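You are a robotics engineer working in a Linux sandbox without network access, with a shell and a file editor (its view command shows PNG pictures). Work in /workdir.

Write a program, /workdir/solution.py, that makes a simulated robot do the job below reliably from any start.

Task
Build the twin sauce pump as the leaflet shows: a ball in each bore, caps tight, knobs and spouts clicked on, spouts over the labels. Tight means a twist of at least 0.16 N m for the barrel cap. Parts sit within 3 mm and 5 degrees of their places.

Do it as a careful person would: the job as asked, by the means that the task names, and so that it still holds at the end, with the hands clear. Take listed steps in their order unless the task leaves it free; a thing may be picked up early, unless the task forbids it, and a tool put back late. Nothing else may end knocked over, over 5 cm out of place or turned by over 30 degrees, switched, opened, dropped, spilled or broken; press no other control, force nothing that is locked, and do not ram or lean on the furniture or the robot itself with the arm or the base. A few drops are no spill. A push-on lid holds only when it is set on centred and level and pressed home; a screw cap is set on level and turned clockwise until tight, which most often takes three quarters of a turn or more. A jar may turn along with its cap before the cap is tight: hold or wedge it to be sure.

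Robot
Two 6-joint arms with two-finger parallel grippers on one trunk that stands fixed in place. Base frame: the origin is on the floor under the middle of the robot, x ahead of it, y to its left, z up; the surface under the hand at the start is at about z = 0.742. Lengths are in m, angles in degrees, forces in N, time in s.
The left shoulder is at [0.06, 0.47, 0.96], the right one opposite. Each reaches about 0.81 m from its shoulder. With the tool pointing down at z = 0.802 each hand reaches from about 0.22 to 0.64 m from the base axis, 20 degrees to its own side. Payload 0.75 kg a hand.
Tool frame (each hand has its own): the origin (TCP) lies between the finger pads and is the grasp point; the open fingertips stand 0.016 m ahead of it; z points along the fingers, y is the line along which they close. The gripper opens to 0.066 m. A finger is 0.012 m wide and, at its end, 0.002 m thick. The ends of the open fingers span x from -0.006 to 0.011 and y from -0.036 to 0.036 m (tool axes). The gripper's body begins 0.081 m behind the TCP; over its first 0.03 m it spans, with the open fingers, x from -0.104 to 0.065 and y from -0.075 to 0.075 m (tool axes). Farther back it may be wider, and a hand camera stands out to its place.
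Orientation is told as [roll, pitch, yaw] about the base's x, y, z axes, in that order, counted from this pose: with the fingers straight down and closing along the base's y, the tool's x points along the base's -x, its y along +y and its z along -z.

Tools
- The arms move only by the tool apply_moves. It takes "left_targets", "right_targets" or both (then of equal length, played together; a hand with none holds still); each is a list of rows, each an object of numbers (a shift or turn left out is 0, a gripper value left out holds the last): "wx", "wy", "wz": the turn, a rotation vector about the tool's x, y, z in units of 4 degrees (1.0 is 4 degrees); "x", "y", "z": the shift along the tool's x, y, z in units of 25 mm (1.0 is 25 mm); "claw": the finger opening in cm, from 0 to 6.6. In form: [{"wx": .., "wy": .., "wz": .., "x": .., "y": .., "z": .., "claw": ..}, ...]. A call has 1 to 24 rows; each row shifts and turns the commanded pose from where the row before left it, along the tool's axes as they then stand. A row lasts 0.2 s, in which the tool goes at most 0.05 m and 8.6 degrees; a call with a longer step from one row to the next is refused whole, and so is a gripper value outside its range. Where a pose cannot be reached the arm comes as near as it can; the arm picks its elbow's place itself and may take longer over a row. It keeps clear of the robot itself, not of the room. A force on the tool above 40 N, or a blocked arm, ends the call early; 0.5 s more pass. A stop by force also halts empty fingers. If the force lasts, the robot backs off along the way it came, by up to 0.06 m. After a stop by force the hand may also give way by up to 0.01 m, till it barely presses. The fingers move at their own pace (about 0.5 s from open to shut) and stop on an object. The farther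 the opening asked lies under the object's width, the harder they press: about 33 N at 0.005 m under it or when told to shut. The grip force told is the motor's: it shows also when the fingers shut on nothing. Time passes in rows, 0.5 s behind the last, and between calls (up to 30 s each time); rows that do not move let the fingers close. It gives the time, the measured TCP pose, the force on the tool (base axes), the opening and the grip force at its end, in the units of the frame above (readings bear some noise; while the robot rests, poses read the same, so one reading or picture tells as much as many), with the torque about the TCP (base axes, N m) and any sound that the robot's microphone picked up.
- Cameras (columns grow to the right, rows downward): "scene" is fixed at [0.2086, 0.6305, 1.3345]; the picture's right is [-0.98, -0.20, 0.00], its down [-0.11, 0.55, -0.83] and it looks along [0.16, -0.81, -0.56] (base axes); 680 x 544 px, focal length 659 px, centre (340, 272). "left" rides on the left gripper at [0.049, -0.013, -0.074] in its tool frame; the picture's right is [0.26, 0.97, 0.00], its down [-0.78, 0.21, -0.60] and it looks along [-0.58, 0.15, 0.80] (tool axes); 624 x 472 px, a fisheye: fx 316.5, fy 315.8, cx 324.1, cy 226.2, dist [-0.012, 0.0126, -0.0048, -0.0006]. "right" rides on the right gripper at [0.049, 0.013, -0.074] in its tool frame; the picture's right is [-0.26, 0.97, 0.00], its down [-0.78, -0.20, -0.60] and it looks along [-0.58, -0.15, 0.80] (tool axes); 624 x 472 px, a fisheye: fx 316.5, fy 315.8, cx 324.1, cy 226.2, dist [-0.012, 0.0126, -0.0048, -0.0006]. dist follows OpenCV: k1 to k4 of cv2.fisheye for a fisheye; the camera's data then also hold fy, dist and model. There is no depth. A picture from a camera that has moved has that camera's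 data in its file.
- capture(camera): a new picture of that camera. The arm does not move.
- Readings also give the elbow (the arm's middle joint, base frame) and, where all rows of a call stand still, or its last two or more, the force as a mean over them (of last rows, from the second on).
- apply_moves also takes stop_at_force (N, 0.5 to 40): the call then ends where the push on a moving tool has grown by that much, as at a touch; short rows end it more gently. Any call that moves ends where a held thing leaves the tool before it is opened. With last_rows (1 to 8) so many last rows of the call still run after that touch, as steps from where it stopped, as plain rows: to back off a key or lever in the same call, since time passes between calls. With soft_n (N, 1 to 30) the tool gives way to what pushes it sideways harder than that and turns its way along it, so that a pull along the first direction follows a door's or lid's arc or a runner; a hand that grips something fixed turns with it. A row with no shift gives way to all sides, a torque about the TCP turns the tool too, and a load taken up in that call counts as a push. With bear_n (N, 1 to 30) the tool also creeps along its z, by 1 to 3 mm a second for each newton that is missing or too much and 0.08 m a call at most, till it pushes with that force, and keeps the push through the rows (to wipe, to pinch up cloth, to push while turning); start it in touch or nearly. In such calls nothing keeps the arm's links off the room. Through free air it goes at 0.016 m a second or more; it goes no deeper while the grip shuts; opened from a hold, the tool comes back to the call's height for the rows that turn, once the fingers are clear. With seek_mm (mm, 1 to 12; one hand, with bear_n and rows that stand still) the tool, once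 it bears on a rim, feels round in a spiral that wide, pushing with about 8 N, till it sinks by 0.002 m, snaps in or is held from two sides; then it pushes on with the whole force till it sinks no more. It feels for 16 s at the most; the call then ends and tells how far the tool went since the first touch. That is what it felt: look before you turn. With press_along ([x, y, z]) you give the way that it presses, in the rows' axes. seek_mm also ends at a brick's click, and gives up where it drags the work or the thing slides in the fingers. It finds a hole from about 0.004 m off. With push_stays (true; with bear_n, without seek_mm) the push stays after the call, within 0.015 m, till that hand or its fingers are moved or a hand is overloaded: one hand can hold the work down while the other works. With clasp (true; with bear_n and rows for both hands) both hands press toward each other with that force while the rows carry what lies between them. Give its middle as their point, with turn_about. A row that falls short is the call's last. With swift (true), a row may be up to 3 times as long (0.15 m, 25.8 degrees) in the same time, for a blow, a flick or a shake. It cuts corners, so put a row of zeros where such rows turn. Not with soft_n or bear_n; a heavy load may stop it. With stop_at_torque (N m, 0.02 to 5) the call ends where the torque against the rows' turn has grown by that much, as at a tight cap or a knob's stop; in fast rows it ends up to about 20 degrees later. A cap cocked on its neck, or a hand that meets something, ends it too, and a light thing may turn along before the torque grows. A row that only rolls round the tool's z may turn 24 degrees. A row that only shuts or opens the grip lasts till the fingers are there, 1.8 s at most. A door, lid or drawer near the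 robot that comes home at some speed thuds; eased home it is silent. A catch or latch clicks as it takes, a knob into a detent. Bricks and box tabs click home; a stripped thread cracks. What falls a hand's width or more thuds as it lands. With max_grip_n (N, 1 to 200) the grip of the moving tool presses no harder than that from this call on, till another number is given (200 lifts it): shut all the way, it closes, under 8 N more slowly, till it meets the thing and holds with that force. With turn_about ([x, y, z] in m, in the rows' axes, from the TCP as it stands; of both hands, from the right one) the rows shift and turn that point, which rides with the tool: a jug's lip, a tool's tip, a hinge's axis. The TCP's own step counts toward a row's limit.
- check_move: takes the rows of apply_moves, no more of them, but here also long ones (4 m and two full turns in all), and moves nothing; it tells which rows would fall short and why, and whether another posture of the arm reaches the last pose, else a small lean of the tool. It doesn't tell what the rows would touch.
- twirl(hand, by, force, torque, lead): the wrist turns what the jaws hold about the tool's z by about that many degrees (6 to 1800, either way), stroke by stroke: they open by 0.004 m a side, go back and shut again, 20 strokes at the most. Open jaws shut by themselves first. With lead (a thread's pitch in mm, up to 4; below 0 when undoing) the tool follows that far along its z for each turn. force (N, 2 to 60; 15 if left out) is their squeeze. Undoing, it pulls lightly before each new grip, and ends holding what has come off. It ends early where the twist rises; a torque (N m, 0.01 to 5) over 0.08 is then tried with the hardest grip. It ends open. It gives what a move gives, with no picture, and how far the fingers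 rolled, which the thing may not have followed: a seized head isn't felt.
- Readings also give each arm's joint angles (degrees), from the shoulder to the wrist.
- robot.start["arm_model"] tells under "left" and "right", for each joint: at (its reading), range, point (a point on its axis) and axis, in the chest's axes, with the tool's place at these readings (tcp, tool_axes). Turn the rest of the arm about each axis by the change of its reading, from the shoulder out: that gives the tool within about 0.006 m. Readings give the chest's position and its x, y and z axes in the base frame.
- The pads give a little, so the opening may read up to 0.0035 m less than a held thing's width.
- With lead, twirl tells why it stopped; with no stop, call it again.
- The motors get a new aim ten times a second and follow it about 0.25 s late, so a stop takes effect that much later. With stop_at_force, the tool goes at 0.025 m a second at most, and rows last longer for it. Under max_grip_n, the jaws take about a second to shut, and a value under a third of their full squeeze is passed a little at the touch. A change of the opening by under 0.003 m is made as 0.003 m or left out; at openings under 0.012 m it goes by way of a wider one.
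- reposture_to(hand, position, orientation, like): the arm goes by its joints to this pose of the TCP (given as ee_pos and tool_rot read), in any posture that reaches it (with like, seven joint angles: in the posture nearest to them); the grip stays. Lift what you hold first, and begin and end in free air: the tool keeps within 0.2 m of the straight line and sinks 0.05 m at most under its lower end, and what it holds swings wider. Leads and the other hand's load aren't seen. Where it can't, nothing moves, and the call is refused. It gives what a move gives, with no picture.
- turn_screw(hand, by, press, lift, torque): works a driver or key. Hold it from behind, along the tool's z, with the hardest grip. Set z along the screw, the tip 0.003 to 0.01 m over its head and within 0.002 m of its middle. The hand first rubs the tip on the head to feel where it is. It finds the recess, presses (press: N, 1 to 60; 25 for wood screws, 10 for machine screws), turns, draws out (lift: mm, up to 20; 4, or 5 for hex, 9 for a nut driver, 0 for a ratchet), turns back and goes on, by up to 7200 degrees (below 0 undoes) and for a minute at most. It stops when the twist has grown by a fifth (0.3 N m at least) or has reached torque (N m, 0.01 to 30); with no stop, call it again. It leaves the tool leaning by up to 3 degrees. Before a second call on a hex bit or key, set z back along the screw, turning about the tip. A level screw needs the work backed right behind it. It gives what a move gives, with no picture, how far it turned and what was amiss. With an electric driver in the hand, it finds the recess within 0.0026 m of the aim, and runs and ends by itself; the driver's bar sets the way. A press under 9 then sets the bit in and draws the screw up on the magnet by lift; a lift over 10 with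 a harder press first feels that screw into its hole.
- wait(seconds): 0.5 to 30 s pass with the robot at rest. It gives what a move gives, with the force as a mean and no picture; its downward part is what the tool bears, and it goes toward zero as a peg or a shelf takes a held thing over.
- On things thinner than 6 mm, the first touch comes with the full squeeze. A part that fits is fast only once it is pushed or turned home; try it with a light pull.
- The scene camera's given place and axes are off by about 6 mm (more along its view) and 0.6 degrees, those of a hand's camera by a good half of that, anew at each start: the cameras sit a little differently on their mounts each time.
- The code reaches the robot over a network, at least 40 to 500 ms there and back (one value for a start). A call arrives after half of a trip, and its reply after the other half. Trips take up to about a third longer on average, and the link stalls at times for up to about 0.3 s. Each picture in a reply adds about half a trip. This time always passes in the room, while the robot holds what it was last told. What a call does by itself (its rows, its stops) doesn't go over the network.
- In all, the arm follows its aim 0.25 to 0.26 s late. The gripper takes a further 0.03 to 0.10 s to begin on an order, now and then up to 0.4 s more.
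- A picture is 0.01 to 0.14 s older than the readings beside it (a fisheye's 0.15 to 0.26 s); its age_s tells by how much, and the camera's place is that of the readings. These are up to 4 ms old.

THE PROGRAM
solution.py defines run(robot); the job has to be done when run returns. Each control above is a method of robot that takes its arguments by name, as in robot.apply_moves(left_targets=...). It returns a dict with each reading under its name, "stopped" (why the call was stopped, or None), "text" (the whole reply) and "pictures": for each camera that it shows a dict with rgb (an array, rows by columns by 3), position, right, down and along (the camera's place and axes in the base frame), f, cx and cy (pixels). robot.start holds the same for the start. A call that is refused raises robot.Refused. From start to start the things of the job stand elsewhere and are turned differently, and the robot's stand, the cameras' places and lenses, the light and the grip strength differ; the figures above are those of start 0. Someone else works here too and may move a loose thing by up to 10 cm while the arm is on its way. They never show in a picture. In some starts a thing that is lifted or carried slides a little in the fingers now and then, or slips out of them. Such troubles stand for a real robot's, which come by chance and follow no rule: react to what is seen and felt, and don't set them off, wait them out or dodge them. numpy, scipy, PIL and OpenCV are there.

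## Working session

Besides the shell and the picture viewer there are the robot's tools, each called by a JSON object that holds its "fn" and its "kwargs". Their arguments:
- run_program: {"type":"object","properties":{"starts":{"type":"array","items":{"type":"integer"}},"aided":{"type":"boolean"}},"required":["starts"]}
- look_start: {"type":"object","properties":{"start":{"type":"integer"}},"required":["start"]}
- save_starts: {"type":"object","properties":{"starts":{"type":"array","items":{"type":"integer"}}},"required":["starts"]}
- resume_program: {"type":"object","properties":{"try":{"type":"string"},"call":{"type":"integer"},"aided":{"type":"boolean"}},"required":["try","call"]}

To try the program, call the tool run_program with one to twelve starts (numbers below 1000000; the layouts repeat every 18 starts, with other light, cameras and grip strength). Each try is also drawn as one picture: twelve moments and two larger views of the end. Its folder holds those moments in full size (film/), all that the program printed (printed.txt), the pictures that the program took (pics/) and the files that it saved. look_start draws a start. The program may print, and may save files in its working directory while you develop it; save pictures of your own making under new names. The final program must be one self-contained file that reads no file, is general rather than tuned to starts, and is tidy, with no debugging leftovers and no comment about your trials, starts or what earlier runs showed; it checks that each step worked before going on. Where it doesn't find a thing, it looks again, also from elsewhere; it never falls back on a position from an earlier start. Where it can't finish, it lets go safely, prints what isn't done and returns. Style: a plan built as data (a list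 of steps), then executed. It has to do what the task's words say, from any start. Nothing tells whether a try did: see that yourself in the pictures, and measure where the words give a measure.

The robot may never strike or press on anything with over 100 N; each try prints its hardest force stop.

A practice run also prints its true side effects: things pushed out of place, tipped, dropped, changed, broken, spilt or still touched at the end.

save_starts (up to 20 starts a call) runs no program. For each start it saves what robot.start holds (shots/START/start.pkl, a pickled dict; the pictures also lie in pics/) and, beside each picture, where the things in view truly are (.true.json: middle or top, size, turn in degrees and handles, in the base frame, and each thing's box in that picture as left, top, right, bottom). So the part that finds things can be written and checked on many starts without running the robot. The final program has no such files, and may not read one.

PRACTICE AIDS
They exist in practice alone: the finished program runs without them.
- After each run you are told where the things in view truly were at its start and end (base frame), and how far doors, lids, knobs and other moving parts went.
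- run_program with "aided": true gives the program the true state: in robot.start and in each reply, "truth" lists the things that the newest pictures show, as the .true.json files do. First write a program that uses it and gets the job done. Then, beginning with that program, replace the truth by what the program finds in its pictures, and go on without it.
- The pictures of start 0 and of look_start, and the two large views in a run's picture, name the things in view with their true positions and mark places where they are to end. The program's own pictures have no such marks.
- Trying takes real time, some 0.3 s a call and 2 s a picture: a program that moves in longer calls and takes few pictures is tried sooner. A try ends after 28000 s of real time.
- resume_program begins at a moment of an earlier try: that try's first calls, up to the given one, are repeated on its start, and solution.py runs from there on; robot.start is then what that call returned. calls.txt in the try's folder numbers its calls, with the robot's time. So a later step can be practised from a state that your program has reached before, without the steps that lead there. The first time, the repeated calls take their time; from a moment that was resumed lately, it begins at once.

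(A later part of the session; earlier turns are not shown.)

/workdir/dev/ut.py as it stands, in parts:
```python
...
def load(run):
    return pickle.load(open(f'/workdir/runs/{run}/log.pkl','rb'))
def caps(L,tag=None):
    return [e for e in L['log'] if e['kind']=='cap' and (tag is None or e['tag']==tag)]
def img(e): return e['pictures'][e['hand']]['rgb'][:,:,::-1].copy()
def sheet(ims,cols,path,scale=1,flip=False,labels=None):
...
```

```bash
cd /workdir
mkdir -p src; cat > src/a_geometry.py <<'EOF'
"""Builds the twin sauce pump with two soft arms and their hand cameras.

All work is planned in the station frame: its origin lies on the mat under the middle of the pump's
plate, x points from the labels to the barrels and y to the ketchup side. Each arm is calibrated
against the pump by its own camera. Lengths are in m, angles in radians unless they are named.
"""
from dataclasses import dataclass, field

import cv2
import numpy as np
from scipy.optimize import least_squares
from scipy.spatial.transform import Rotation

MM = 0.001
DEG = np.pi / 180
X, Y, Z = np.eye(3)


class Trouble(Exception):
    """A step did not go as planned."""


# ---------------------------------------------------------------------------------------------
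# Poses (4 x 4 matrices)
# ---------------------------------------------------------------------------------------------

def unit(v):
    return v / (np.linalg.norm(v, axis=-1, keepdims=True) + 1e-12)


def turn(vector):
    """The rotation matrix of a rotation vector."""
    return cv2.Rodrigues(np.asarray(vector, float))[0]


def pose(place=(0, 0, 0), axes=np.eye(3)):
    frame = np.eye(4)
    frame[:3, :3], frame[:3, 3] = axes, place
    return frame


def spun(vector):
    return pose(axes=turn(vector))


def inverse(frame):
    return pose(-frame[:3, :3].T @ frame[:3, 3], frame[:3, :3].T)


def placed(frame, points):
    return np.asarray(points, float) @ frame[:3, :3].T + frame[:3, 3]


def nudge(step):
    """The pose of a shift and a rotation vector."""
    return pose(step[:3], turn(step[3:]))


def between(start, end):
    """The step for which start @ nudge(step) is end."""
    change = inverse(start) @ end
    return np.r_[change[:3, 3], Rotation.from_matrix(change[:3, :3]).as_rotvec()]


def raised(frame, height):
    return pose(height * Z) @ frame


def angle(a, b):
    return np.arccos(np.clip(unit(a) @ unit(b), -1, 1))


def wrapped(angles):
    return (angles + np.pi) % (2 * np.pi) - np.pi


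def aligning(a, b):
    """The smallest rotation that takes direction a to direction b."""
    return turn(unit(np.cross(a, b)) * angle(a, b))


def pointing(place, heading, lean=0.0, roll=0.0):
    """A tool pose: fingers down, leaning toward the heading, rolled about their own length."""
    return pose(place, turn(heading * Z) @ turn((np.pi - lean) * Y) @ turn(roll * Z))

EOF
cat > src/b_shapes.py <<'EOF'

# ---------------------------------------------------------------------------------------------
# Shapes
# ---------------------------------------------------------------------------------------------

def along(a, b, spacing):
    count = max(2, int(np.linalg.norm(b - a) / spacing))
    shares = (np.arange(count) + 0.5) / count
    return a + shares[:, None] * (b - a), np.tile(unit(b - a), (count, 1))


def around(centre, axis, radius, spacing):
    u = unit(np.cross(axis, X if abs(axis[0]) < 0.9 else Y))
    v = np.cross(axis, u)
    angles = np.linspace(0, 2 * np.pi, max(12, int(2 * np.pi * radius / spacing)), endpoint=False)
    cos, sin = np.cos(angles)[:, None], np.sin(angles)[:, None]
    return centre + radius * (cos * u + sin * v), cos * v - sin * u


class Shape:
    """The edges and solids of a thing in its own frame, given in mm.

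    rings: level circles (x, y, z, radius); lines: pairs of ends; tubes: solid cylinders (end, end,
    radius); balls: (centre, radius); cores: cylinders that hide what is behind but show no edge.
    """

    def __init__(self, rings=(), lines=(), tubes=(), balls=(), cores=(), spacing=2.0):
        self.spacing = spacing * MM
        self.edges = [around(np.array(ring[:3]) * MM, Z, ring[3] * MM, self.spacing) for ring in rings]
        self.edges += [along(np.array(a) * MM, np.array(b) * MM, self.spacing) for a, b in lines]
        self.tubes = [(np.array(a) * MM, np.array(b) * MM, r * MM) for a, b, r in tubes]
        self.balls = [(np.array(c) * MM, r * MM) for c, r in balls]
        self.solids = self.tubes + [(np.array(a) * MM, np.array(b) * MM, r * MM) for a, b, r in cores]

    def outline(self, eye):
        """Points on the edges seen from the eye, and the edges' directions there."""
        edges = list(self.edges)
        for a, b, radius in self.tubes:
            axis = unit(b - a)
            offset = eye - a - axis * ((eye - a) @ axis)
            cos = radius / np.linalg.norm(offset)
            if cos < 0.95:
                for side in (-1, 1):
                    out = cos * unit(offset) + side * np.sqrt(1 - cos ** 2) * np.cross(axis, unit(offset))
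                    edges.append(along(a + radius * out, b + radius * out, self.spacing))
        for centre, radius in self.balls:
            cos, axis = radius / np.linalg.norm(eye - centre), unit(eye - centre)
            edges.append(around(centre + radius * cos * axis, axis, radius * np.sqrt(1 - cos ** 2), self.spacing))
        points, tangents = (np.vstack(column) for column in zip(*edges))
        seen = ~self.hides(points, eye, -0.5 * MM)
        return points[seen], tangents[seen]

    def hides(self, points, eye, margin):
        """Which of the points lie behind a solid that is grown by the margin."""
        hidden = np.zeros(len(points), bool)
        sight = eye - points
        for a, b, radius in self.solids:
            axis, length = unit(b - a), np.linalg.norm(b - a)
            height, climb = (points - a) @ axis, sight @ axis + 1e-12
            start, run = points - a - height[:, None] * axis, sight - climb[:, None] * axis
            square, mixed = (run ** 2).sum(1) + 1e-12, (start * run).sum(1)
            root = mixed ** 2 - square * ((start ** 2).sum(1) - (radius + margin) ** 2)
            half = np.sqrt(np.maximum(root, 0))
            low, high = (-margin - height) / climb, (length + margin - height) / climb
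            enter = np.maximum(np.maximum((-mixed - half) / square, np.minimum(low, high)), 0)
            leave = np.minimum(np.minimum((-mixed + half) / square, np.maximum(low, high)), 1)
            hidden |= (root > 0) & (leave > enter)
        return hidden


def post(bottom, top, radius, x=0, y=0):
    return (x, y, bottom), (x, y, top), radius


def rectangle(x0, x1, y0, y1, z):
    corners = [(x0, y0, z), (x1, y0, z), (x1, y1, z), (x0, y1, z)]
    return list(zip(corners, corners[1:] + corners[:1]))


EOF
cat > src/c_models.py <<'EOF'
PLATE_TOP = 5.0
BARREL_X, OUTLET_X, SIDE_Y = 25.0, -21.1, 50.0
BARREL_TOP, OUTLET_TOP = 85.4, 49.2
LABEL = (-54.8, -40.0, 15.9, 84.1, 5.7)


def pump_shape():
    rings, tubes, cores = [], [], []
    lines = rectangle(-54.6, 54.6, -89.4, 89.4, PLATE_TOP)
    for side in (-1, 1):
        y = side * SIDE_Y
        lines += rectangle(*LABEL[:2], side * LABEL[2], side * LABEL[3], LABEL[4])
        rings += [(BARREL_X, y, z, r) for z, r in ((PLATE_TOP, 17.8), (BARREL_TOP, 17.3), (BARREL_TOP - 1.7, 12.8))]
        rings += [(OUTLET_X, y, z, r) for z, r in ((PLATE_TOP, 15.4), (OUTLET_TOP - 0.5, 12), (OUTLET_TOP - 0.9, 8.3))]
        tubes += [post(PLATE_TOP, BARREL_TOP - 1.5, 17.8, BARREL_X, y), post(PLATE_TOP, 34, 15.4, OUTLET_X, y),
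                  post(37, OUTLET_TOP - 1, 12, OUTLET_X, y)]
        cores.append(post(33, 38, 12, OUTLET_X, y))
    return Shape(rings, lines, tubes, cores=cores, spacing=3.5)


PUMP = pump_shape()

# The finger on the tool's +y side with the jaws shut: edges that its camera sees sharply, and the
# corners of its tip, shank and root.
FINGER_EDGES = [((5.5, -0.05, 15.65), (-0.5, -0.05, 15.6)), ((-2.3, 0.16, 13.5), (-24.1, 6.24, -46.9)),
                ((0.05, 2.39, -7.2), (-15.8, 6.81, -51.1)), ((8.6, 2.44, 14.1), (15.8, 18.83, -22.3))]
FINGER_TIP = [(-1.6, 0, 15.6), (8.3, 0, 15.6), (-1.6, 1.8, 15.6), (8.3, 1.8, 15.6)]
FINGER_SHANK = [(-17.8, 4.5, -29.5), (19, 4.5, -29.5), (-17.8, 18, -29.5), (17.2, 22.1, -29.5)]
FINGER_ROOT = [(-27, 7, -55), (29, 7, -55), (-27, 27, -55), (29, 28, -55), (25, 27, -40), (25, 5.5, -40),
               (-25, 7, -81), (24, 7, -81), (-25, 28, -81), (24, 28, -81)]
PAD = np.array([3.3, 0, 15.6]) * MM
WIDEST = 66 * MM


def finger(points, opening, side):
    return (np.array(points) * MM + opening / 2 * Y) * [1, side, 1]

EOF
cat > src/d_vision.py <<'EOF'

# ---------------------------------------------------------------------------------------------
# Pictures and the fitting of shapes to them
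# ---------------------------------------------------------------------------------------------

class View:
    """A picture of a hand's fisheye camera, with the camera's pose in the station frame."""

    def __init__(self, picture, tool, mount, opening):
        self.rgb = np.ascontiguousarray(picture["rgb"])
        self.smooth = cv2.GaussianBlur(self.rgb.astype(np.float32) / 255, (0, 0), 0.8)
        self.focal = np.array([picture["f"], picture["fy"]])
        self.centre = np.array([picture["cx"], picture["cy"]])
        self.lens = np.r_[np.asarray(picture["dist"])[::-1], 1]
        self.opening = opening
        self.locate(tool, mount)

    def locate(self, tool, mount):
        self.tool, self.camera = tool, tool @ mount
        self.eye = self.camera[:3, 3]
        clear = np.zeros(self.rgb.shape[:2], np.uint8)
        cv2.circle(clear, tuple(int(c) for c in self.centre), int(0.98 * self.focal[0]), 1, -1)
        for side in (-1, 1):
            for corners in (FINGER_TIP + FINGER_SHANK, FINGER_SHANK + FINGER_ROOT):
                corners = finger(corners, self.opening, side)
                self.paint(clear, placed(tool, corners), 0)
        self.clear = cv2.erode(clear, np.ones((7, 7)), borderValue=0) > 0

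    def paint(self, mask, corners, value):
        """Fills the picture of the convex body with these corners."""
        shares = np.linspace(0, 1, 9)[:, None, None, None]
        pixels = self.project(shares * corners[:, None] + (1 - shares) * corners[None]).reshape(-1, 2)
        cv2.fillConvexPoly(mask, cv2.convexHull(np.round(pixels).astype(np.int32)), value)

    def project(self, points):
        local = (np.asarray(points) - self.eye) @ self.camera[:3, :3]
        radius = np.hypot(local[..., 0], local[..., 1]) + 1e-12
        off_axis = np.minimum(np.arctan2(radius, local[..., 2]), 1.5)
        bent = off_axis * np.polyval(self.lens, off_axis ** 2)
        return local[..., :2] * (bent / radius)[..., None] * self.focal + self.centre

    def rays(self, pixels):
        flat = (np.asarray(pixels, float) - self.centre) / self.focal
        bent = np.linalg.norm(flat, axis=-1, keepdims=True)
        off_axis = bent
        for _ in range(4):
            off_axis = bent / np.polyval(self.lens, off_axis ** 2)
        return np.concatenate([unit(flat) * np.sin(off_axis), np.cos(off_axis)], -1) @ self.camera[:3, :3].T

    def shows(self, pixels):
        """Which pixels lie in the picture and beside the fingers."""
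        height, width = self.clear.shape
        index = np.clip(np.round(pixels).astype(int), 0, [width - 1, height - 1])
        return self.clear[index[..., 1], index[..., 0]]

    def edges(self, pixels, normals, reach):
        """How far along each normal the nearest strong edge lies (pixels), and its strength."""
        steps = np.arange(-reach - 1, reach + 1.01, 0.5)
        line = pixels[:, None] + steps[:, None] * normals[:, None]
        sideways = (normals[:, ::-1] * [-1, 1])[:, None]
        profile = sum(sample(self.smooth, line + shift * sideways) for shift in (-1.5, 0, 1.5)) / 3
        slope = np.linalg.norm(profile[:, 2:] - profile[:, :-2], axis=2)
        slope /= np.sqrt(profile[:, 1:-1].mean(2) + 0.05)
        inner = slope[:, 1:-1]
        peaks = (inner >= slope[:, :-2]) & (inner > slope[:, 2:])
        merit = np.sqrt(inner) * peaks * np.exp(-(steps[2:-2] / reach) ** 2)
        best, rows = merit.argmax(1), np.arange(len(pixels))
        before, top, after = (slope[rows, best + k] for k in range(3))
        offset = steps[best + 2] + 0.25 * (before - after) / np.minimum(before - 2 * top + after, -1e-9)
        return np.clip(offset, -reach, reach), top * peaks[rows, best]


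def sample(image, pixels):
    pixels = pixels.astype(np.float32)
    return cv2.remap(image, pixels[..., 0], pixels[..., 1], cv2.INTER_LINEAR, borderMode=cv2.BORDER_REPLICATE)


@dataclass
class Fit:
    pose: np.ndarray
    firmness: np.ndarray    # the inverse covariance of a step from the pose
    match: float            # the share of the visible outline that lies on an edge
    count: int              # how many points of the outline are visible


def visible_outline(shape, frame, view, others):
    points, tangents = shape.outline(placed(inverse(frame), view.eye))
    world = placed(frame, points)
    seen = view.shows(view.project(world))
    for other, place in others:
        back = inverse(place)
        seen &= ~other.hides(placed(back, world), placed(back, view.eye), 0.7 * MM)
    return points[seen], tangents[seen]


def edge_errors(view, frame, points, tangents, reach):
    """The edges' offsets in pixels, their weights, and the offsets' change with a step of the pose."""
    world = placed(frame, points)
    pixels = view.project(world)
    slopes = np.stack([view.project(world + 1e-5 * axis) - pixels for axis in frame[:3, :3].T], -1) / 1e-5
    normals = unit(np.einsum("nij,nj->ni", slopes, tangents))[:, ::-1] * [-1, 1]
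    offsets, strength = view.edges(pixels, normals, reach)
    pull = np.einsum("ni,nij->nj", normals, slopes)
    return offsets, np.clip((strength - 0.015) / 0.07, 0, 1), np.hstack([pull, np.cross(points, pull)])


def fit_outline(outline, guess, views, spread, reaches):
    """Moves the guess till the outline lies on edges. The spread says how far it is likely off."""
    frame, prior = guess, np.diag(1 / np.asarray(spread) ** 2)
    firmness, match, count = prior, 0.0, 0
    for reach in reaches:
        visible = [(view, *outline(frame, view)) for view in views]
        found = [edge_errors(view, frame, points, tangents, reach) for view, points, tangents in visible if len(points)]
        if not found:
            return Fit(frame, prior, 0.0, 0)
        offsets, trust, slopes = (np.concatenate(column) for column in zip(*found))
        drift, step, scale = between(guess, frame), np.zeros(6), max(reach / 5, 0.45)
        for widen in (3, 2, 1, 1, 1):
            weights = trust / (1 + ((offsets - slopes @ step) / (scale * widen)) ** 2) / (2 * scale) ** 2
            firmness = prior + slopes.T @ (weights[:, None] * slopes)
            step = np.linalg.solve(firmness, slopes.T @ (weights * offsets) - prior @ drift)
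        frame = frame @ nudge(step)
        match, count = np.mean((np.abs(offsets - slopes @ step) < 0.8) & (trust > 0.1)), len(offsets)
    return Fit(frame, firmness, match, count)


def fit_shape(shape, guess, views, spread, reaches=(6, 4, 3, 2), others=()):
    return fit_outline(lambda frame, view: visible_outline(shape, frame, view, others), guess, views, spread, reaches)


def spread_of(shift_mm, turn_degrees):
    return np.r_[np.broadcast_to(shift_mm, 3) * MM, np.broadcast_to(turn_degrees, 3) * DEG]


def fit_fingers(views):
    """Finds the open fingers in views that are posed in the tool frame."""
    edges = [along(*finger(edge, WIDEST, side), 2 * MM) for edge in FINGER_EDGES for side in (-1, 1)]
    outline = tuple(np.vstack(column) for column in zip(*edges))
    fits = [fit_outline(lambda frame, view: outline, pose(np.array(shift) * MM), views, spread_of(5, 0.4),
                        (20, 14, 9, 6, 4, 2, 2))
            for shift in [(0, 0, 0), *(5 * np.eye(3)), *(-5 * np.eye(3))]]
    return max(fits, key=lambda fit: fit.match)


def colours(rgb):
    """Masks of the red and of the yellow pixels."""
    hue, saturation, value = np.moveaxis(cv2.cvtColor(rgb, cv2.COLOR_RGB2HSV), -1, 0)
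    red = ((hue < 9) | (hue > 168)) & (saturation > 85) & (value > 60)
    yellow = (hue > 15) & (hue < 36) & (saturation > 85) & (value > 80)
    return red, yellow


def find_labels(view, centre, span, headings):
    """Searches round the centre for the pump's two labels; gives a merit and the pump's pose."""
    masks = [cv2.morphologyEx(mask.astype(np.uint8), cv2.MORPH_CLOSE, np.ones((5, 5))).astype(np.float32)
             for mask in colours(view.rgb)]
    cell = 2 * MM
    x, y = np.meshgrid(np.arange(-7, 8) * cell, np.arange(-48, 49) * cell, indexing="ij")
    inside = (np.abs(x) < 7.4 * MM) & (np.abs(y) > LABEL[2] * MM) & (np.abs(y) < LABEL[3] * MM)
    patterns = [(np.where(inside, 1, -0.7) * (side * y > 0) / inside.sum() * 2).astype(np.float32) for side in (1, -1)]
    xs, ys = np.arange(-span, span, cell), np.arange(-span - 0.1, span + 0.1, cell)
    grid = np.stack(np.meshgrid(xs, ys, [0], indexing="ij"), -1)[:, :, 0]
    best = (0, None)
    for heading in headings:
        for height in (-12 * MM, 0, 12 * MM):
            plane = pose(centre + height * Z, turn(heading * Z))
            pixels = view.project(placed(plane, grid))
            red, yellow = (np.maximum(cv2.matchTemplate(sample(mask, pixels) * view.shows(pixels), pattern, cv2.TM_CCORR), 0)
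                           for mask, pattern in zip(masks, patterns))
            merit = np.sqrt(red * yellow)
            i, j = np.unravel_index(merit.argmax(), merit.shape)
            if merit[i, j] > best[0]:
                middle = np.array([(LABEL[0] + LABEL[1]) / 2, 0, LABEL[4]]) * MM
                best = (merit[i, j], plane @ pose(grid[i + 7, j + 48] - middle))
    return best

EOF
cat > src/e_arm.py <<'EOF'

# ---------------------------------------------------------------------------------------------
# The arms
# ---------------------------------------------------------------------------------------------

# Joints: waist, shoulder, elbow, forearm roll, wrist pitch, wrist roll.
DEAD_BAND = np.array([0.10, 0.70, 0.42, 0.10, 0.17, 0.12]) * DEG     # how far a moving joint trails
STIFFNESS = np.array([43, 265, 227, 10.4, 37, 10.4])                 # N m per radian
LOWEST_JOINTS = np.array([-150, -60, 22, -110, 12, -165]) * DEG
HIGHEST_JOINTS = np.array([150, 76, 155, 110, 120, 165]) * DEG
# How far joint zeros, the arm's stand and the camera's mount are likely off.
ERROR_SPREAD = np.r_[np.array([15, 0.7, 0.7, 4, 3, 5]) * DEG, [0.5, 0.5, 0.01], spread_of(4, 0.4)]


class Arm:
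    """One arm. 'Read' poses are those of the motors; all others are true poses in the station frame."""

    def __init__(self, robot, name):
        self.robot, self.name = robot, name
        start = robot.start
        model = start["arm_model"][name]
        shoulder, elbow, wrist = (np.array(model["point"][k]) for k in (1, 3, 5))
        self.shoulder = shoulder + start["chest position"]
        self.lengths = [np.linalg.norm(a - b) for a, b in ((shoulder, elbow), (elbow, wrist), (wrist, model["tcp"]))]
        self.errors = np.zeros(15)
        self.errors[8] = -TABLE_HEIGHT
        self.sag = np.zeros(6)          # the middle of each joint's dead band, from its command
        self.note(start)
        self.aim = self.read
        picture = start["pictures"][name]
        axes = Rotation.from_matrix(np.stack([picture[k] for k in ("right", "down", "along")], 1)).as_matrix()
        self.nominal_mount = inverse(self.read) @ pose(picture["position"], axes)

    # Kinematics

    def links(self, joints):
        """The frames of the six joints and of the tool, by the motors."""
        frames, frame = [], pose(self.shoulder)
        for value, axis, length in zip(joints, (Z, Y, Y, Z, Y, Z), (0, *self.lengths[:2], 0, 0, self.lengths[2])):
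            frame = frame @ spun(value * axis)
            frames.append(frame)
            frame = frame @ pose(length * Z)
        return frames + [frame]

    def solve(self, frame):
        """The joint angles of a read pose."""
        upper, fore, hand = self.lengths
        wrist = frame[:3, 3] - hand * frame[:3, 2] - self.shoulder
        waist = np.arctan2(wrist[1], wrist[0])
        elbow = np.arccos(np.clip((wrist @ wrist - upper ** 2 - fore ** 2) / (2 * upper * fore), -1, 1))
        shoulder = angle(Z, wrist) - np.arctan2(fore * np.sin(elbow), upper + fore * np.cos(elbow))
        rest = (turn(waist * Z) @ turn((shoulder + elbow) * Y)).T @ frame[:3, :3]
        return np.array([waist, shoulder, elbow, np.arctan2(rest[1, 2], rest[0, 2]),
                         np.arccos(np.clip(rest[2, 2], -1, 1)), np.arctan2(rest[2, 1], -rest[2, 0])])

    def tool_at(self, joints, errors=None):
        errors = self.errors if errors is None else errors
        return pose(errors[6:9]) @ self.links(joints + errors[:6])[-1]

    def mount(self, errors=None):
        return nudge((self.errors if errors is None else errors)[9:]) @ self.nominal_mount

    def joints_for(self, tool):
        return wrapped(self.solve(pose(-self.errors[6:9]) @ tool) - self.errors[:6])

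    def slack(self, tool):
        """How far the joints stay from their limits at this pose; below 0 it is out of reach."""
        joints = self.joints_for(tool)
        return min((joints - LOWEST_JOINTS).min(), (HIGHEST_JOINTS - joints).min())

    def jacobian(self, point):
        """How a point of the hand shifts and turns with each joint."""
        frames = self.links(self.joints + self.errors[:6])
        axes = np.array([frame[:3, k] for frame, k in zip(frames, (2, 1, 1, 2, 1, 2))])
        arms = point - self.errors[6:9] - np.array([frame[:3, 3] for frame in frames[:6]])
        return np.vstack([np.cross(axes, arms).T, axes.T])

    @property
    def tool(self):
        return self.tool_at(self.joints)

    @property
    def base(self):
        return self.shoulder + self.errors[6:9]

    def heading(self, place):
        """The direction from the shoulder to a place."""
        return np.arctan2(place[1] - self.base[1], place[0] - self.base[0])

    def calibrate(self, sightings, fingers):
        """Fits the arm's errors to sightings of the pump and to a fit of the fingers."""
        def whiten(fit, floor):
            return np.linalg.cholesky(np.linalg.inv(np.linalg.inv(fit.firmness) + np.diag(floor ** 2))).T

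        weights = [whiten(fit, spread_of(0.25, 0.05)) for _, _, fit in sightings]
        finger_weight = whiten(fingers, spread_of(0.15, 0.1))
        expected = np.r_[np.zeros(8), -TABLE_HEIGHT, np.zeros(6)]

        def misfit(errors):
            rows = [(errors - expected) / ERROR_SPREAD, finger_weight @ between(fingers.pose, nudge(-errors[9:]))]
            for (joints, camera, fit), weight in zip(sightings, weights):
                seen = camera @ inverse(self.tool_at(joints, errors) @ self.mount(errors))
                rows.append(weight @ between(fit.pose, seen))
            return np.concatenate(rows)

        result = least_squares(misfit, self.errors, x_scale=ERROR_SPREAD / 10, loss="soft_l1")
        self.errors = result.x
        return np.linalg.norm(result.fun[21:].reshape(-1, 6), axis=1)

    # Talking to the robot

    def note(self, reply):
        axes = Rotation.from_euler("xyz", reply[self.name + "_tool_rot"], degrees=True).as_matrix()
        self.read = pose(reply[self.name + "_ee_pos"], axes @ np.diag([-1, 1, -1]))
        self.joints = self.solve(self.read)
        self.opening = reply[self.name + "_grip_width"]
        self.reply = reply

    def send(self, path, opening=None, rest=2, **options):
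        """Commands a path of joint angles. Tells whether it ran to its end."""
        rows, frame = [], self.aim
        for joints in path:
            goal = self.links(joints)[-1]
            step = between(frame, goal)
            count = int(max(np.linalg.norm(step[:3]) / 0.045, np.linalg.norm(step[3:]) / (8.2 * DEG))) + 1
            for left in range(count, 0, -1):
                step = between(frame, goal) / left
                rows.append(dict(zip(("x", "y", "z", "wx", "wy", "wz"), np.r_[step[:3] / 0.025, step[3:] / (4 * DEG)].tolist())))
                frame = frame @ nudge(step)
        rows += [{"x": 0.0} for _ in range(rest)]
        if opening is not None:
            rows[0]["claw"] = float(np.clip(opening, 0, WIDEST) * 100)
        for first in range(0, len(rows), 24):
            reply = self.robot.apply_moves(**{self.name + "_targets": rows[first:first + 24]}, **options)
            self.note(reply)
            if reply["stopped"] or "out of reach" in reply["text"]:
                self.aim, self.sag = self.read, np.zeros(6)
                return False
        self.aim = frame
        return True

    def look(self):
        picture = self.robot.capture(camera=self.name)["pictures"][self.name]
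        return View(picture, self.tool, self.mount(), self.opening)

    # Moving

    @property
    def lag(self):
        """How far each joint is from its command."""
        return self.solve(self.aim) - self.sag - self.joints

    def follow(self, path, **options):
        """Goes through these joint angles, leading each joint by its dead band."""
        before, lead, commands = self.joints, np.clip(self.lag, -DEAD_BAND, DEAD_BAND), []
        moved = np.zeros(6)
        for joints in path:
            change = joints - before
            moving = np.abs(change) > 0.015 * DEG
            lead = np.where(moving, np.sign(change) * DEAD_BAND, lead)
            if not commands:
                commands.append(before + self.sag + lead)
            commands.append(joints + self.sag + lead)
            moved = np.where(change * moved < 0, 0, moved) + change
            before = joints
        start = self.joints
        done = self.send(commands, **options)
        self.trailing = (self.lag - lead) * (np.abs(self.joints - start) + np.abs(moved) > 0.1 * DEG)
        return done

    def learn(self, rate=0.7):
        """After a free move: takes what the joints fell short by as their sag."""
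        self.sag = self.sag + rate * self.trailing

    def swing(self, goal):
        """Joint angles, one set a row, that lead to a pose with the wrist on a straight line."""
        start, end = self.joints, self.joints_for(goal)
        wrists = [self.links(joints)[4][:3, 3] for joints in (start, end)]
        count = int(max(np.linalg.norm(wrists[1] - wrists[0]) / 0.03, np.abs(end - start).max() / (6 * DEG))) + 1
        path = []
        for share in np.linspace(0, 1, count + 1)[1:]:
            wrist = wrists[0] + share * (wrists[1] - wrists[0])
            path.append(np.r_[self.solve(pose(wrist + self.lengths[2] * Z))[:3], (start + share * (end - start))[3:]])
        return path

    def line(self, goal, pace):
        """Joint angles, one set a row, that lead straight to a pose."""
        start = self.tool
        step = between(start, goal)
        count = int(max(np.linalg.norm(step[:3]) / pace, np.linalg.norm(step[3:]) / (5 * DEG))) + 1
        return [self.joints_for(start @ nudge(step * k / count)) for k in range(1, count + 1)]

    def travel(self, path, **options):
        if not self.follow(path, **options):
            raise Trouble(f"the {self.name} arm was stopped")
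        self.learn()

    def glide(self, goal, pace=15 * MM, **options):
        self.travel(self.line(goal, pace), **options)

    def trim(self, goal, point=PAD, tolerance=0.3 * MM, tries=5):
        """Brings a point of the hand to where the goal has it, by the joints with the least friction."""
        for _ in range(tries):
            here = placed(self.tool, point)
            miss = placed(goal, point) - here
            if np.linalg.norm(miss * [1, 1, 0.3]) < tolerance:
                return
            twist = Rotation.from_matrix(goal[:3, :3] @ self.tool[:3, :3].T).as_rotvec()
            free = [0, 1, 2, 3, 4, 5] if np.linalg.norm(miss) > 2.5 * MM or abs(miss[2]) > tolerance / 0.35 else [0, 3, 4, 5]
            weights = np.r_[1, 1, 0.3, [0.02] * 3]
            change = np.zeros(6)
            change[free] = np.linalg.lstsq(self.jacobian(here)[:, free] * weights[:, None], np.r_[miss, twist] * weights, rcond=None)[0]
            self.travel([self.joints + change])

    def jaws(self, opening, force=200):
        self.send([], opening=opening, rest=4, max_grip_n=force)

    def press(self, point, force, rows=4, rest=2):
        """Pushes on what the hand touches at a point with this force (N, in the station's axes)."""
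        torques = self.jacobian(point)[:3].T @ force
        start = self.solve(self.aim)
        end = self.joints + self.sag + torques / STIFFNESS + DEAD_BAND * np.tanh(torques / STIFFNESS / DEAD_BAND * 2)
        return self.send([start + (end - start) * k / rows for k in range(1, rows + 1)], rest=rest)

EOF
sed -i 's/^PLATE_TOP = 5.0/TABLE_HEIGHT = 0.742\nPLATE_TOP = 5.0/' src/c_models.py
cat > build.py <<'EOF'
import sys,glob
parts=[open(f).read() for f in sorted(glob.glob('/workdir/src/*.py'))]
open('/workdir/dev/sol.py','w').write(''.join(parts))
open('/workdir/solution.py','w').write(''.join(parts+[open('/workdir/dev/'+a).read() for a in sys.argv[1:]]))
EOF
python3 build.py; cd dev; cat > t11.py <<'EOF'
from sol import *
import ut,time
np.set_printoptions(precision=2,suppress=True,linewidth=200)
class FR: pass
def calib(L,h,C):
    r=FR(); r.start=L['start']; arm=Arm(r,h)
    t=time.time(); F=fit_fingers([View(e['pictures'][h],pose(),arm.nominal_mount,WIDEST) for e in C[:3]])
    arm.errors[9:]=between(F.pose,pose()); print('fingers',F.match,arm.errors[9:]/spread_of(1,1),time.time()-t)
    S=[]
    for e in C:
        arm.note(e['state']); v=View(e['pictures'][h],arm.tool,arm.mount(),WIDEST); t=time.time()
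        if len(S)<2:
            m,g=find_labels(v,np.array([0.4,0,0.005]) if not S else np.array([-0.047,0,0.005]),0.2 if not S else 0.04,np.arange(-12,13,2)*DEG)
            if m<0.3: print('no labels',m); continue
        else: g=pose();m=0
        f=fit_shape(PUMP,g,[v],spread_of(20,6),(10,8,6,4,3,2,2))
        if f.match>0.6: S.append((arm.joints,v.camera,f)); res=arm.calibrate(S,F)
        print(round(m,2),round(f.match,2),f.count,between(pose(),f.pose)/spread_of(1,1),round(time.time()-t,2))
    print(res,arm.errors/np.r_[[DEG]*6,[MM]*6,[DEG]*3]); return arm,v
if __name__=='__main__':
    L=ut.load('005_start2')
    for h in('left','right'): arm,v=calib(L,h,[e for e in ut.caps(L,'pump') if e['hand']==h][:10])
    ims=[]
    for e in [e for e in ut.caps(L,'finger') if e['hand']==h][::4]:
        arm.note(e['state']); v=View(e['pictures'][h],arm.tool,arm.mount(),arm.opening); im=(255*(ut.img(e)/255.)**0.6).astype(np.uint8); im[~v.clear,1]+=50; ims.append(im)
    ut.sheet(ims,3,'../tmp/a.png')
EOF
python3 t11.py
```

```text
fingers 0.6688034188034188 [-4.16  0.79 -3.29 -0.83 -0.24 -1.32] 0.19365763664245605
0.74 0.84 513 [395.14  52.04  10.94  -2.04  -1.03   2.42] 0.44
no labels 0.18485399
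0.73 0.77 554 [ 2.78  3.73 -0.17  0.08  0.2   0.25] 0.16
0 0.86 511 [ 4.71  5.54 -1.7   0.94 -0.44  0.57] 0.21
0 0.77 551 [ 1.74  0.69  0.88 -0.12 -0.11 -0.02] 0.11
0 0.9 497 [ 1.52 -5.08  1.3  -0.03  0.07 -0.09] 0.16
0 0.8 469 [ 0.25 -1.52  1.22  0.15 -0.05  0.14] 0.2
0 0.81 353 [ 1.22 -1.79  0.77  0.21 -0.27  0.2 ] 0.17
0 0.8 444 [-0.69 -1.67  0.51 -0.16 -0.09 -0.21] 0.19
0 0.82 540 [-1.06  3.29 -1.1   0.13  0.01  0.21] 0.18
[ 5.07 12.47  3.48  4.31  5.3   3.1   8.16  5.59 11.41] [  -0.91   -0.27    0.4     0.64    2.33    1.03 -384.63  -60.03 -748.53   -5.08    2.58   -2.95   -0.17   -0.25   -1.26]
fingers 0.9786324786324786 [-2.95  0.01 -1.5  -0.04 -0.32  0.1 ] 0.17129278182983398
0.87 0.9 576 [397.74  62.31  -2.32  -2.46  -3.9    5.59] 0.45
0.87 0.85 532 [-0.29  0.26 -0.63  0.24  0.2   0.03] 0.16
0 0.87 526 [ 0.42  0.19 -0.39 -0.08  0.   -0.05] 0.08
0 0.82 524 [-0.79 -0.47  0.85 -0.25 -0.05 -0.07] 0.1
0 0.86 479 [ 0.49 -0.28 -0.45 -0.1   0.06 -0.01] 0.12
0 0.9 557 [-0.12 -0.13  0.33 -0.09 -0.14 -0.02] 0.12
0 0.87 561 [-0.35 -0.16 -0.45  0.05  0.04  0.1 ] 0.13
0 0.89 564 [ 0.25 -0.12  0.    0.11 -0.17 -0.12] 0.12
0 0.89 453 [ 0.15 -0.08  0.52  0.25 -0.02 -0.04] 0.14
0 0.88 384 [ 0.25  0.52 -0.4  -0.03  0.02  0.04] 0.13
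[1.71 2.05 0.94 2.65 1.6  1.65 2.12 2.12 2.49 1.76] [  -1.24   -0.2     0.39    3.63   -0.01    3.04 -399.44  -62.04 -740.99   -3.1     0.03   -1.5    -0.09   -0.27    0.09]
```

View /workdir/tmp/a.png

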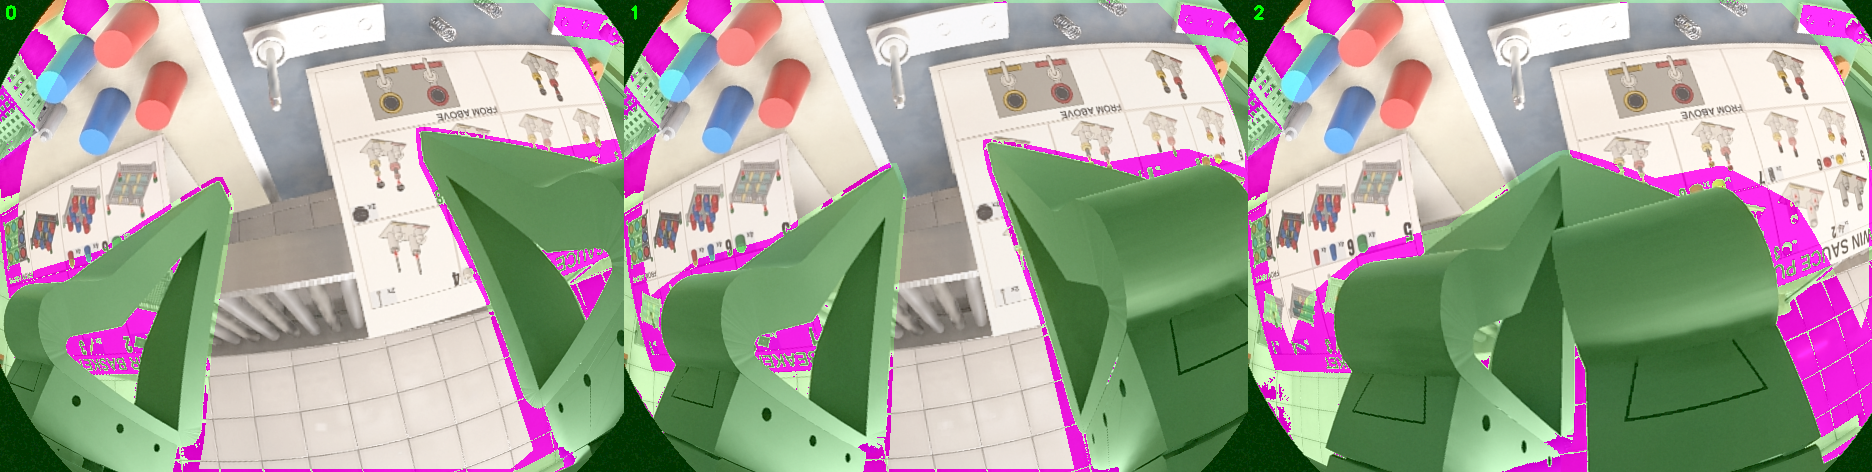

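```bash
cd /workdir && ls -la . src dev runs && wc -l src/*.py
```

```text
.:
total 72
drwxr-xr-x  9 agent agent  4096 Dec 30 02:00 .
drwxr-xr-x 22 root  root   4096 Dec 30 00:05 ..
-rw-r--r--  1 agent agent   251 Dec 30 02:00 build.py
drwxr-xr-x  2 agent agent  4096 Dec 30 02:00 dev
drwxr-xr-x  2 agent agent  4096 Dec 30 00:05 pics
drwxr-xr-x  9 agent agent  4096 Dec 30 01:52 runs
drwxr-xr-x 20 agent agent  4096 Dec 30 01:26 shots
-rw-r--r--  1 agent agent 28363 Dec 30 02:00 solution.py
drwxr-xr-x  2 agent agent  4096 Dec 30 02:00 src
drwxr-xr-x  3 agent agent  4096 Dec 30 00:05 start0
drwxr-xr-x  2 agent agent  4096 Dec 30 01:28 tmp

dev:
total 517456
drwxr-xr-x 2 agent agent      4096 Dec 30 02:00 .
drwxr-xr-x 9 agent agent      4096 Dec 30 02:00 ..
-rw-r--r-- 1 agent agent  53045654 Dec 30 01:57 FD.pkl
-rw-r--r-- 1 agent agent      1163 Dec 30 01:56 M.pkl
-rw-r--r-- 1 agent agent       608 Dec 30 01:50 P.pkl
-rw-r--r-- 1 agent agent       568 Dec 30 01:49 P0.pkl
-rw-r--r-- 1 agent agent 119169954 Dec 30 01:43 V.pkl
-rw-r--r-- 1 agent agent 119169988 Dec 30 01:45 V2.pkl
-rw-r--r-- 1 agent agent 119169988 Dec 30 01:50 V3.pkl
-rw-r--r-- 1 agent agent 119169988 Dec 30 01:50 V4.pkl
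-rw-r--r-- 1 agent agent      2136 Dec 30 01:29 base.py
-rw-r--r-- 1 agent agent      1530 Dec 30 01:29 e1.py
-rw-r--r-- 1 agent agent      2093 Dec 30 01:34 e2.py
-rw-r--r-- 1 agent agent      1900 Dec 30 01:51 e3.py
-rw-r--r-- 1 agent agent      5690 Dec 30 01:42 fit0.py
-rw-r--r-- 1 agent agent     28363 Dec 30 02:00 sol.py
-rw-r--r-- 1 agent agent       867 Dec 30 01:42 t1.py
-rw-r--r-- 1 agent agent      2793 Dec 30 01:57 t10.py
-rw-r--r-- 1 agent agent      1525 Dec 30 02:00 t11.py
-rw-r--r-- 1 agent agent      1230 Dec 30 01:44 t2.py
-rw-r--r-- 1 agent agent      1240 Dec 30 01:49 t2b.py
-rw-r--r-- 1 agent agent      2353 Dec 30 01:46 t3.py
-rw-r--r-- 1 agent agent      2106 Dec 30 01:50 t4.py
-rw-r--r-- 1 agent agent      1680 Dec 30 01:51 t5.py
-rw-r--r-- 1 agent agent      1147 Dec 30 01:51 t6.py
-rw-r--r-- 1 agent agent      1002 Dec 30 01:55 t7.py
-rw-r--r-- 1 agent agent      2187 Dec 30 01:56 t8.py
-rw-r--r-- 1 agent agent       737 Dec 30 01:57 t9.py
-rw-r--r-- 1 agent agent      5142 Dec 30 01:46 ut.py

runs:
total 36
drwxr-xr-x 9 agent agent 4096 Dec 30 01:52 .
drwxr-xr-x 9 agent agent 4096 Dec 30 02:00 ..
drwxr-xr-x 3 agent agent 4096 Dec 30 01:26 002_start1
drwxr-xr-x 4 agent agent 4096 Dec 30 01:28 003_start0
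drwxr-xr-x 4 agent agent 4096 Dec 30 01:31 004_start0
drwxr-xr-x 4 agent agent 4096 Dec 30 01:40 005_start1
drwxr-xr-x 4 agent agent 4096 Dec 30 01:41 005_start10
drwxr-xr-x 4 agent agent 4096 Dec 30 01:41 005_start2
drwxr-xr-x 4 agent agent 4096 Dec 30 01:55 006_start0

src:
total 44
drwxr-xr-x 2 agent agent  4096 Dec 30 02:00 .
drwxr-xr-x 9 agent agent  4096 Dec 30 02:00 ..
-rw-r--r-- 1 agent agent  2352 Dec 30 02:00 a_geometry.py
-rw-r--r-- 1 agent agent  3920 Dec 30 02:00 b_shapes.py
-rw-r--r-- 1 agent agent  1823 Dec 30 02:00 c_models.py
-rw-r--r-- 1 agent agent  9237 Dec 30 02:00 d_vision.py
-rw-r--r-- 1 agent agent 11031 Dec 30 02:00 e_arm.py
   85 src/a_geometry.py
   79 src/b_shapes.py
   38 src/c_models.py
  176 src/d_vision.py
  224 src/e_arm.py
  602 total
```

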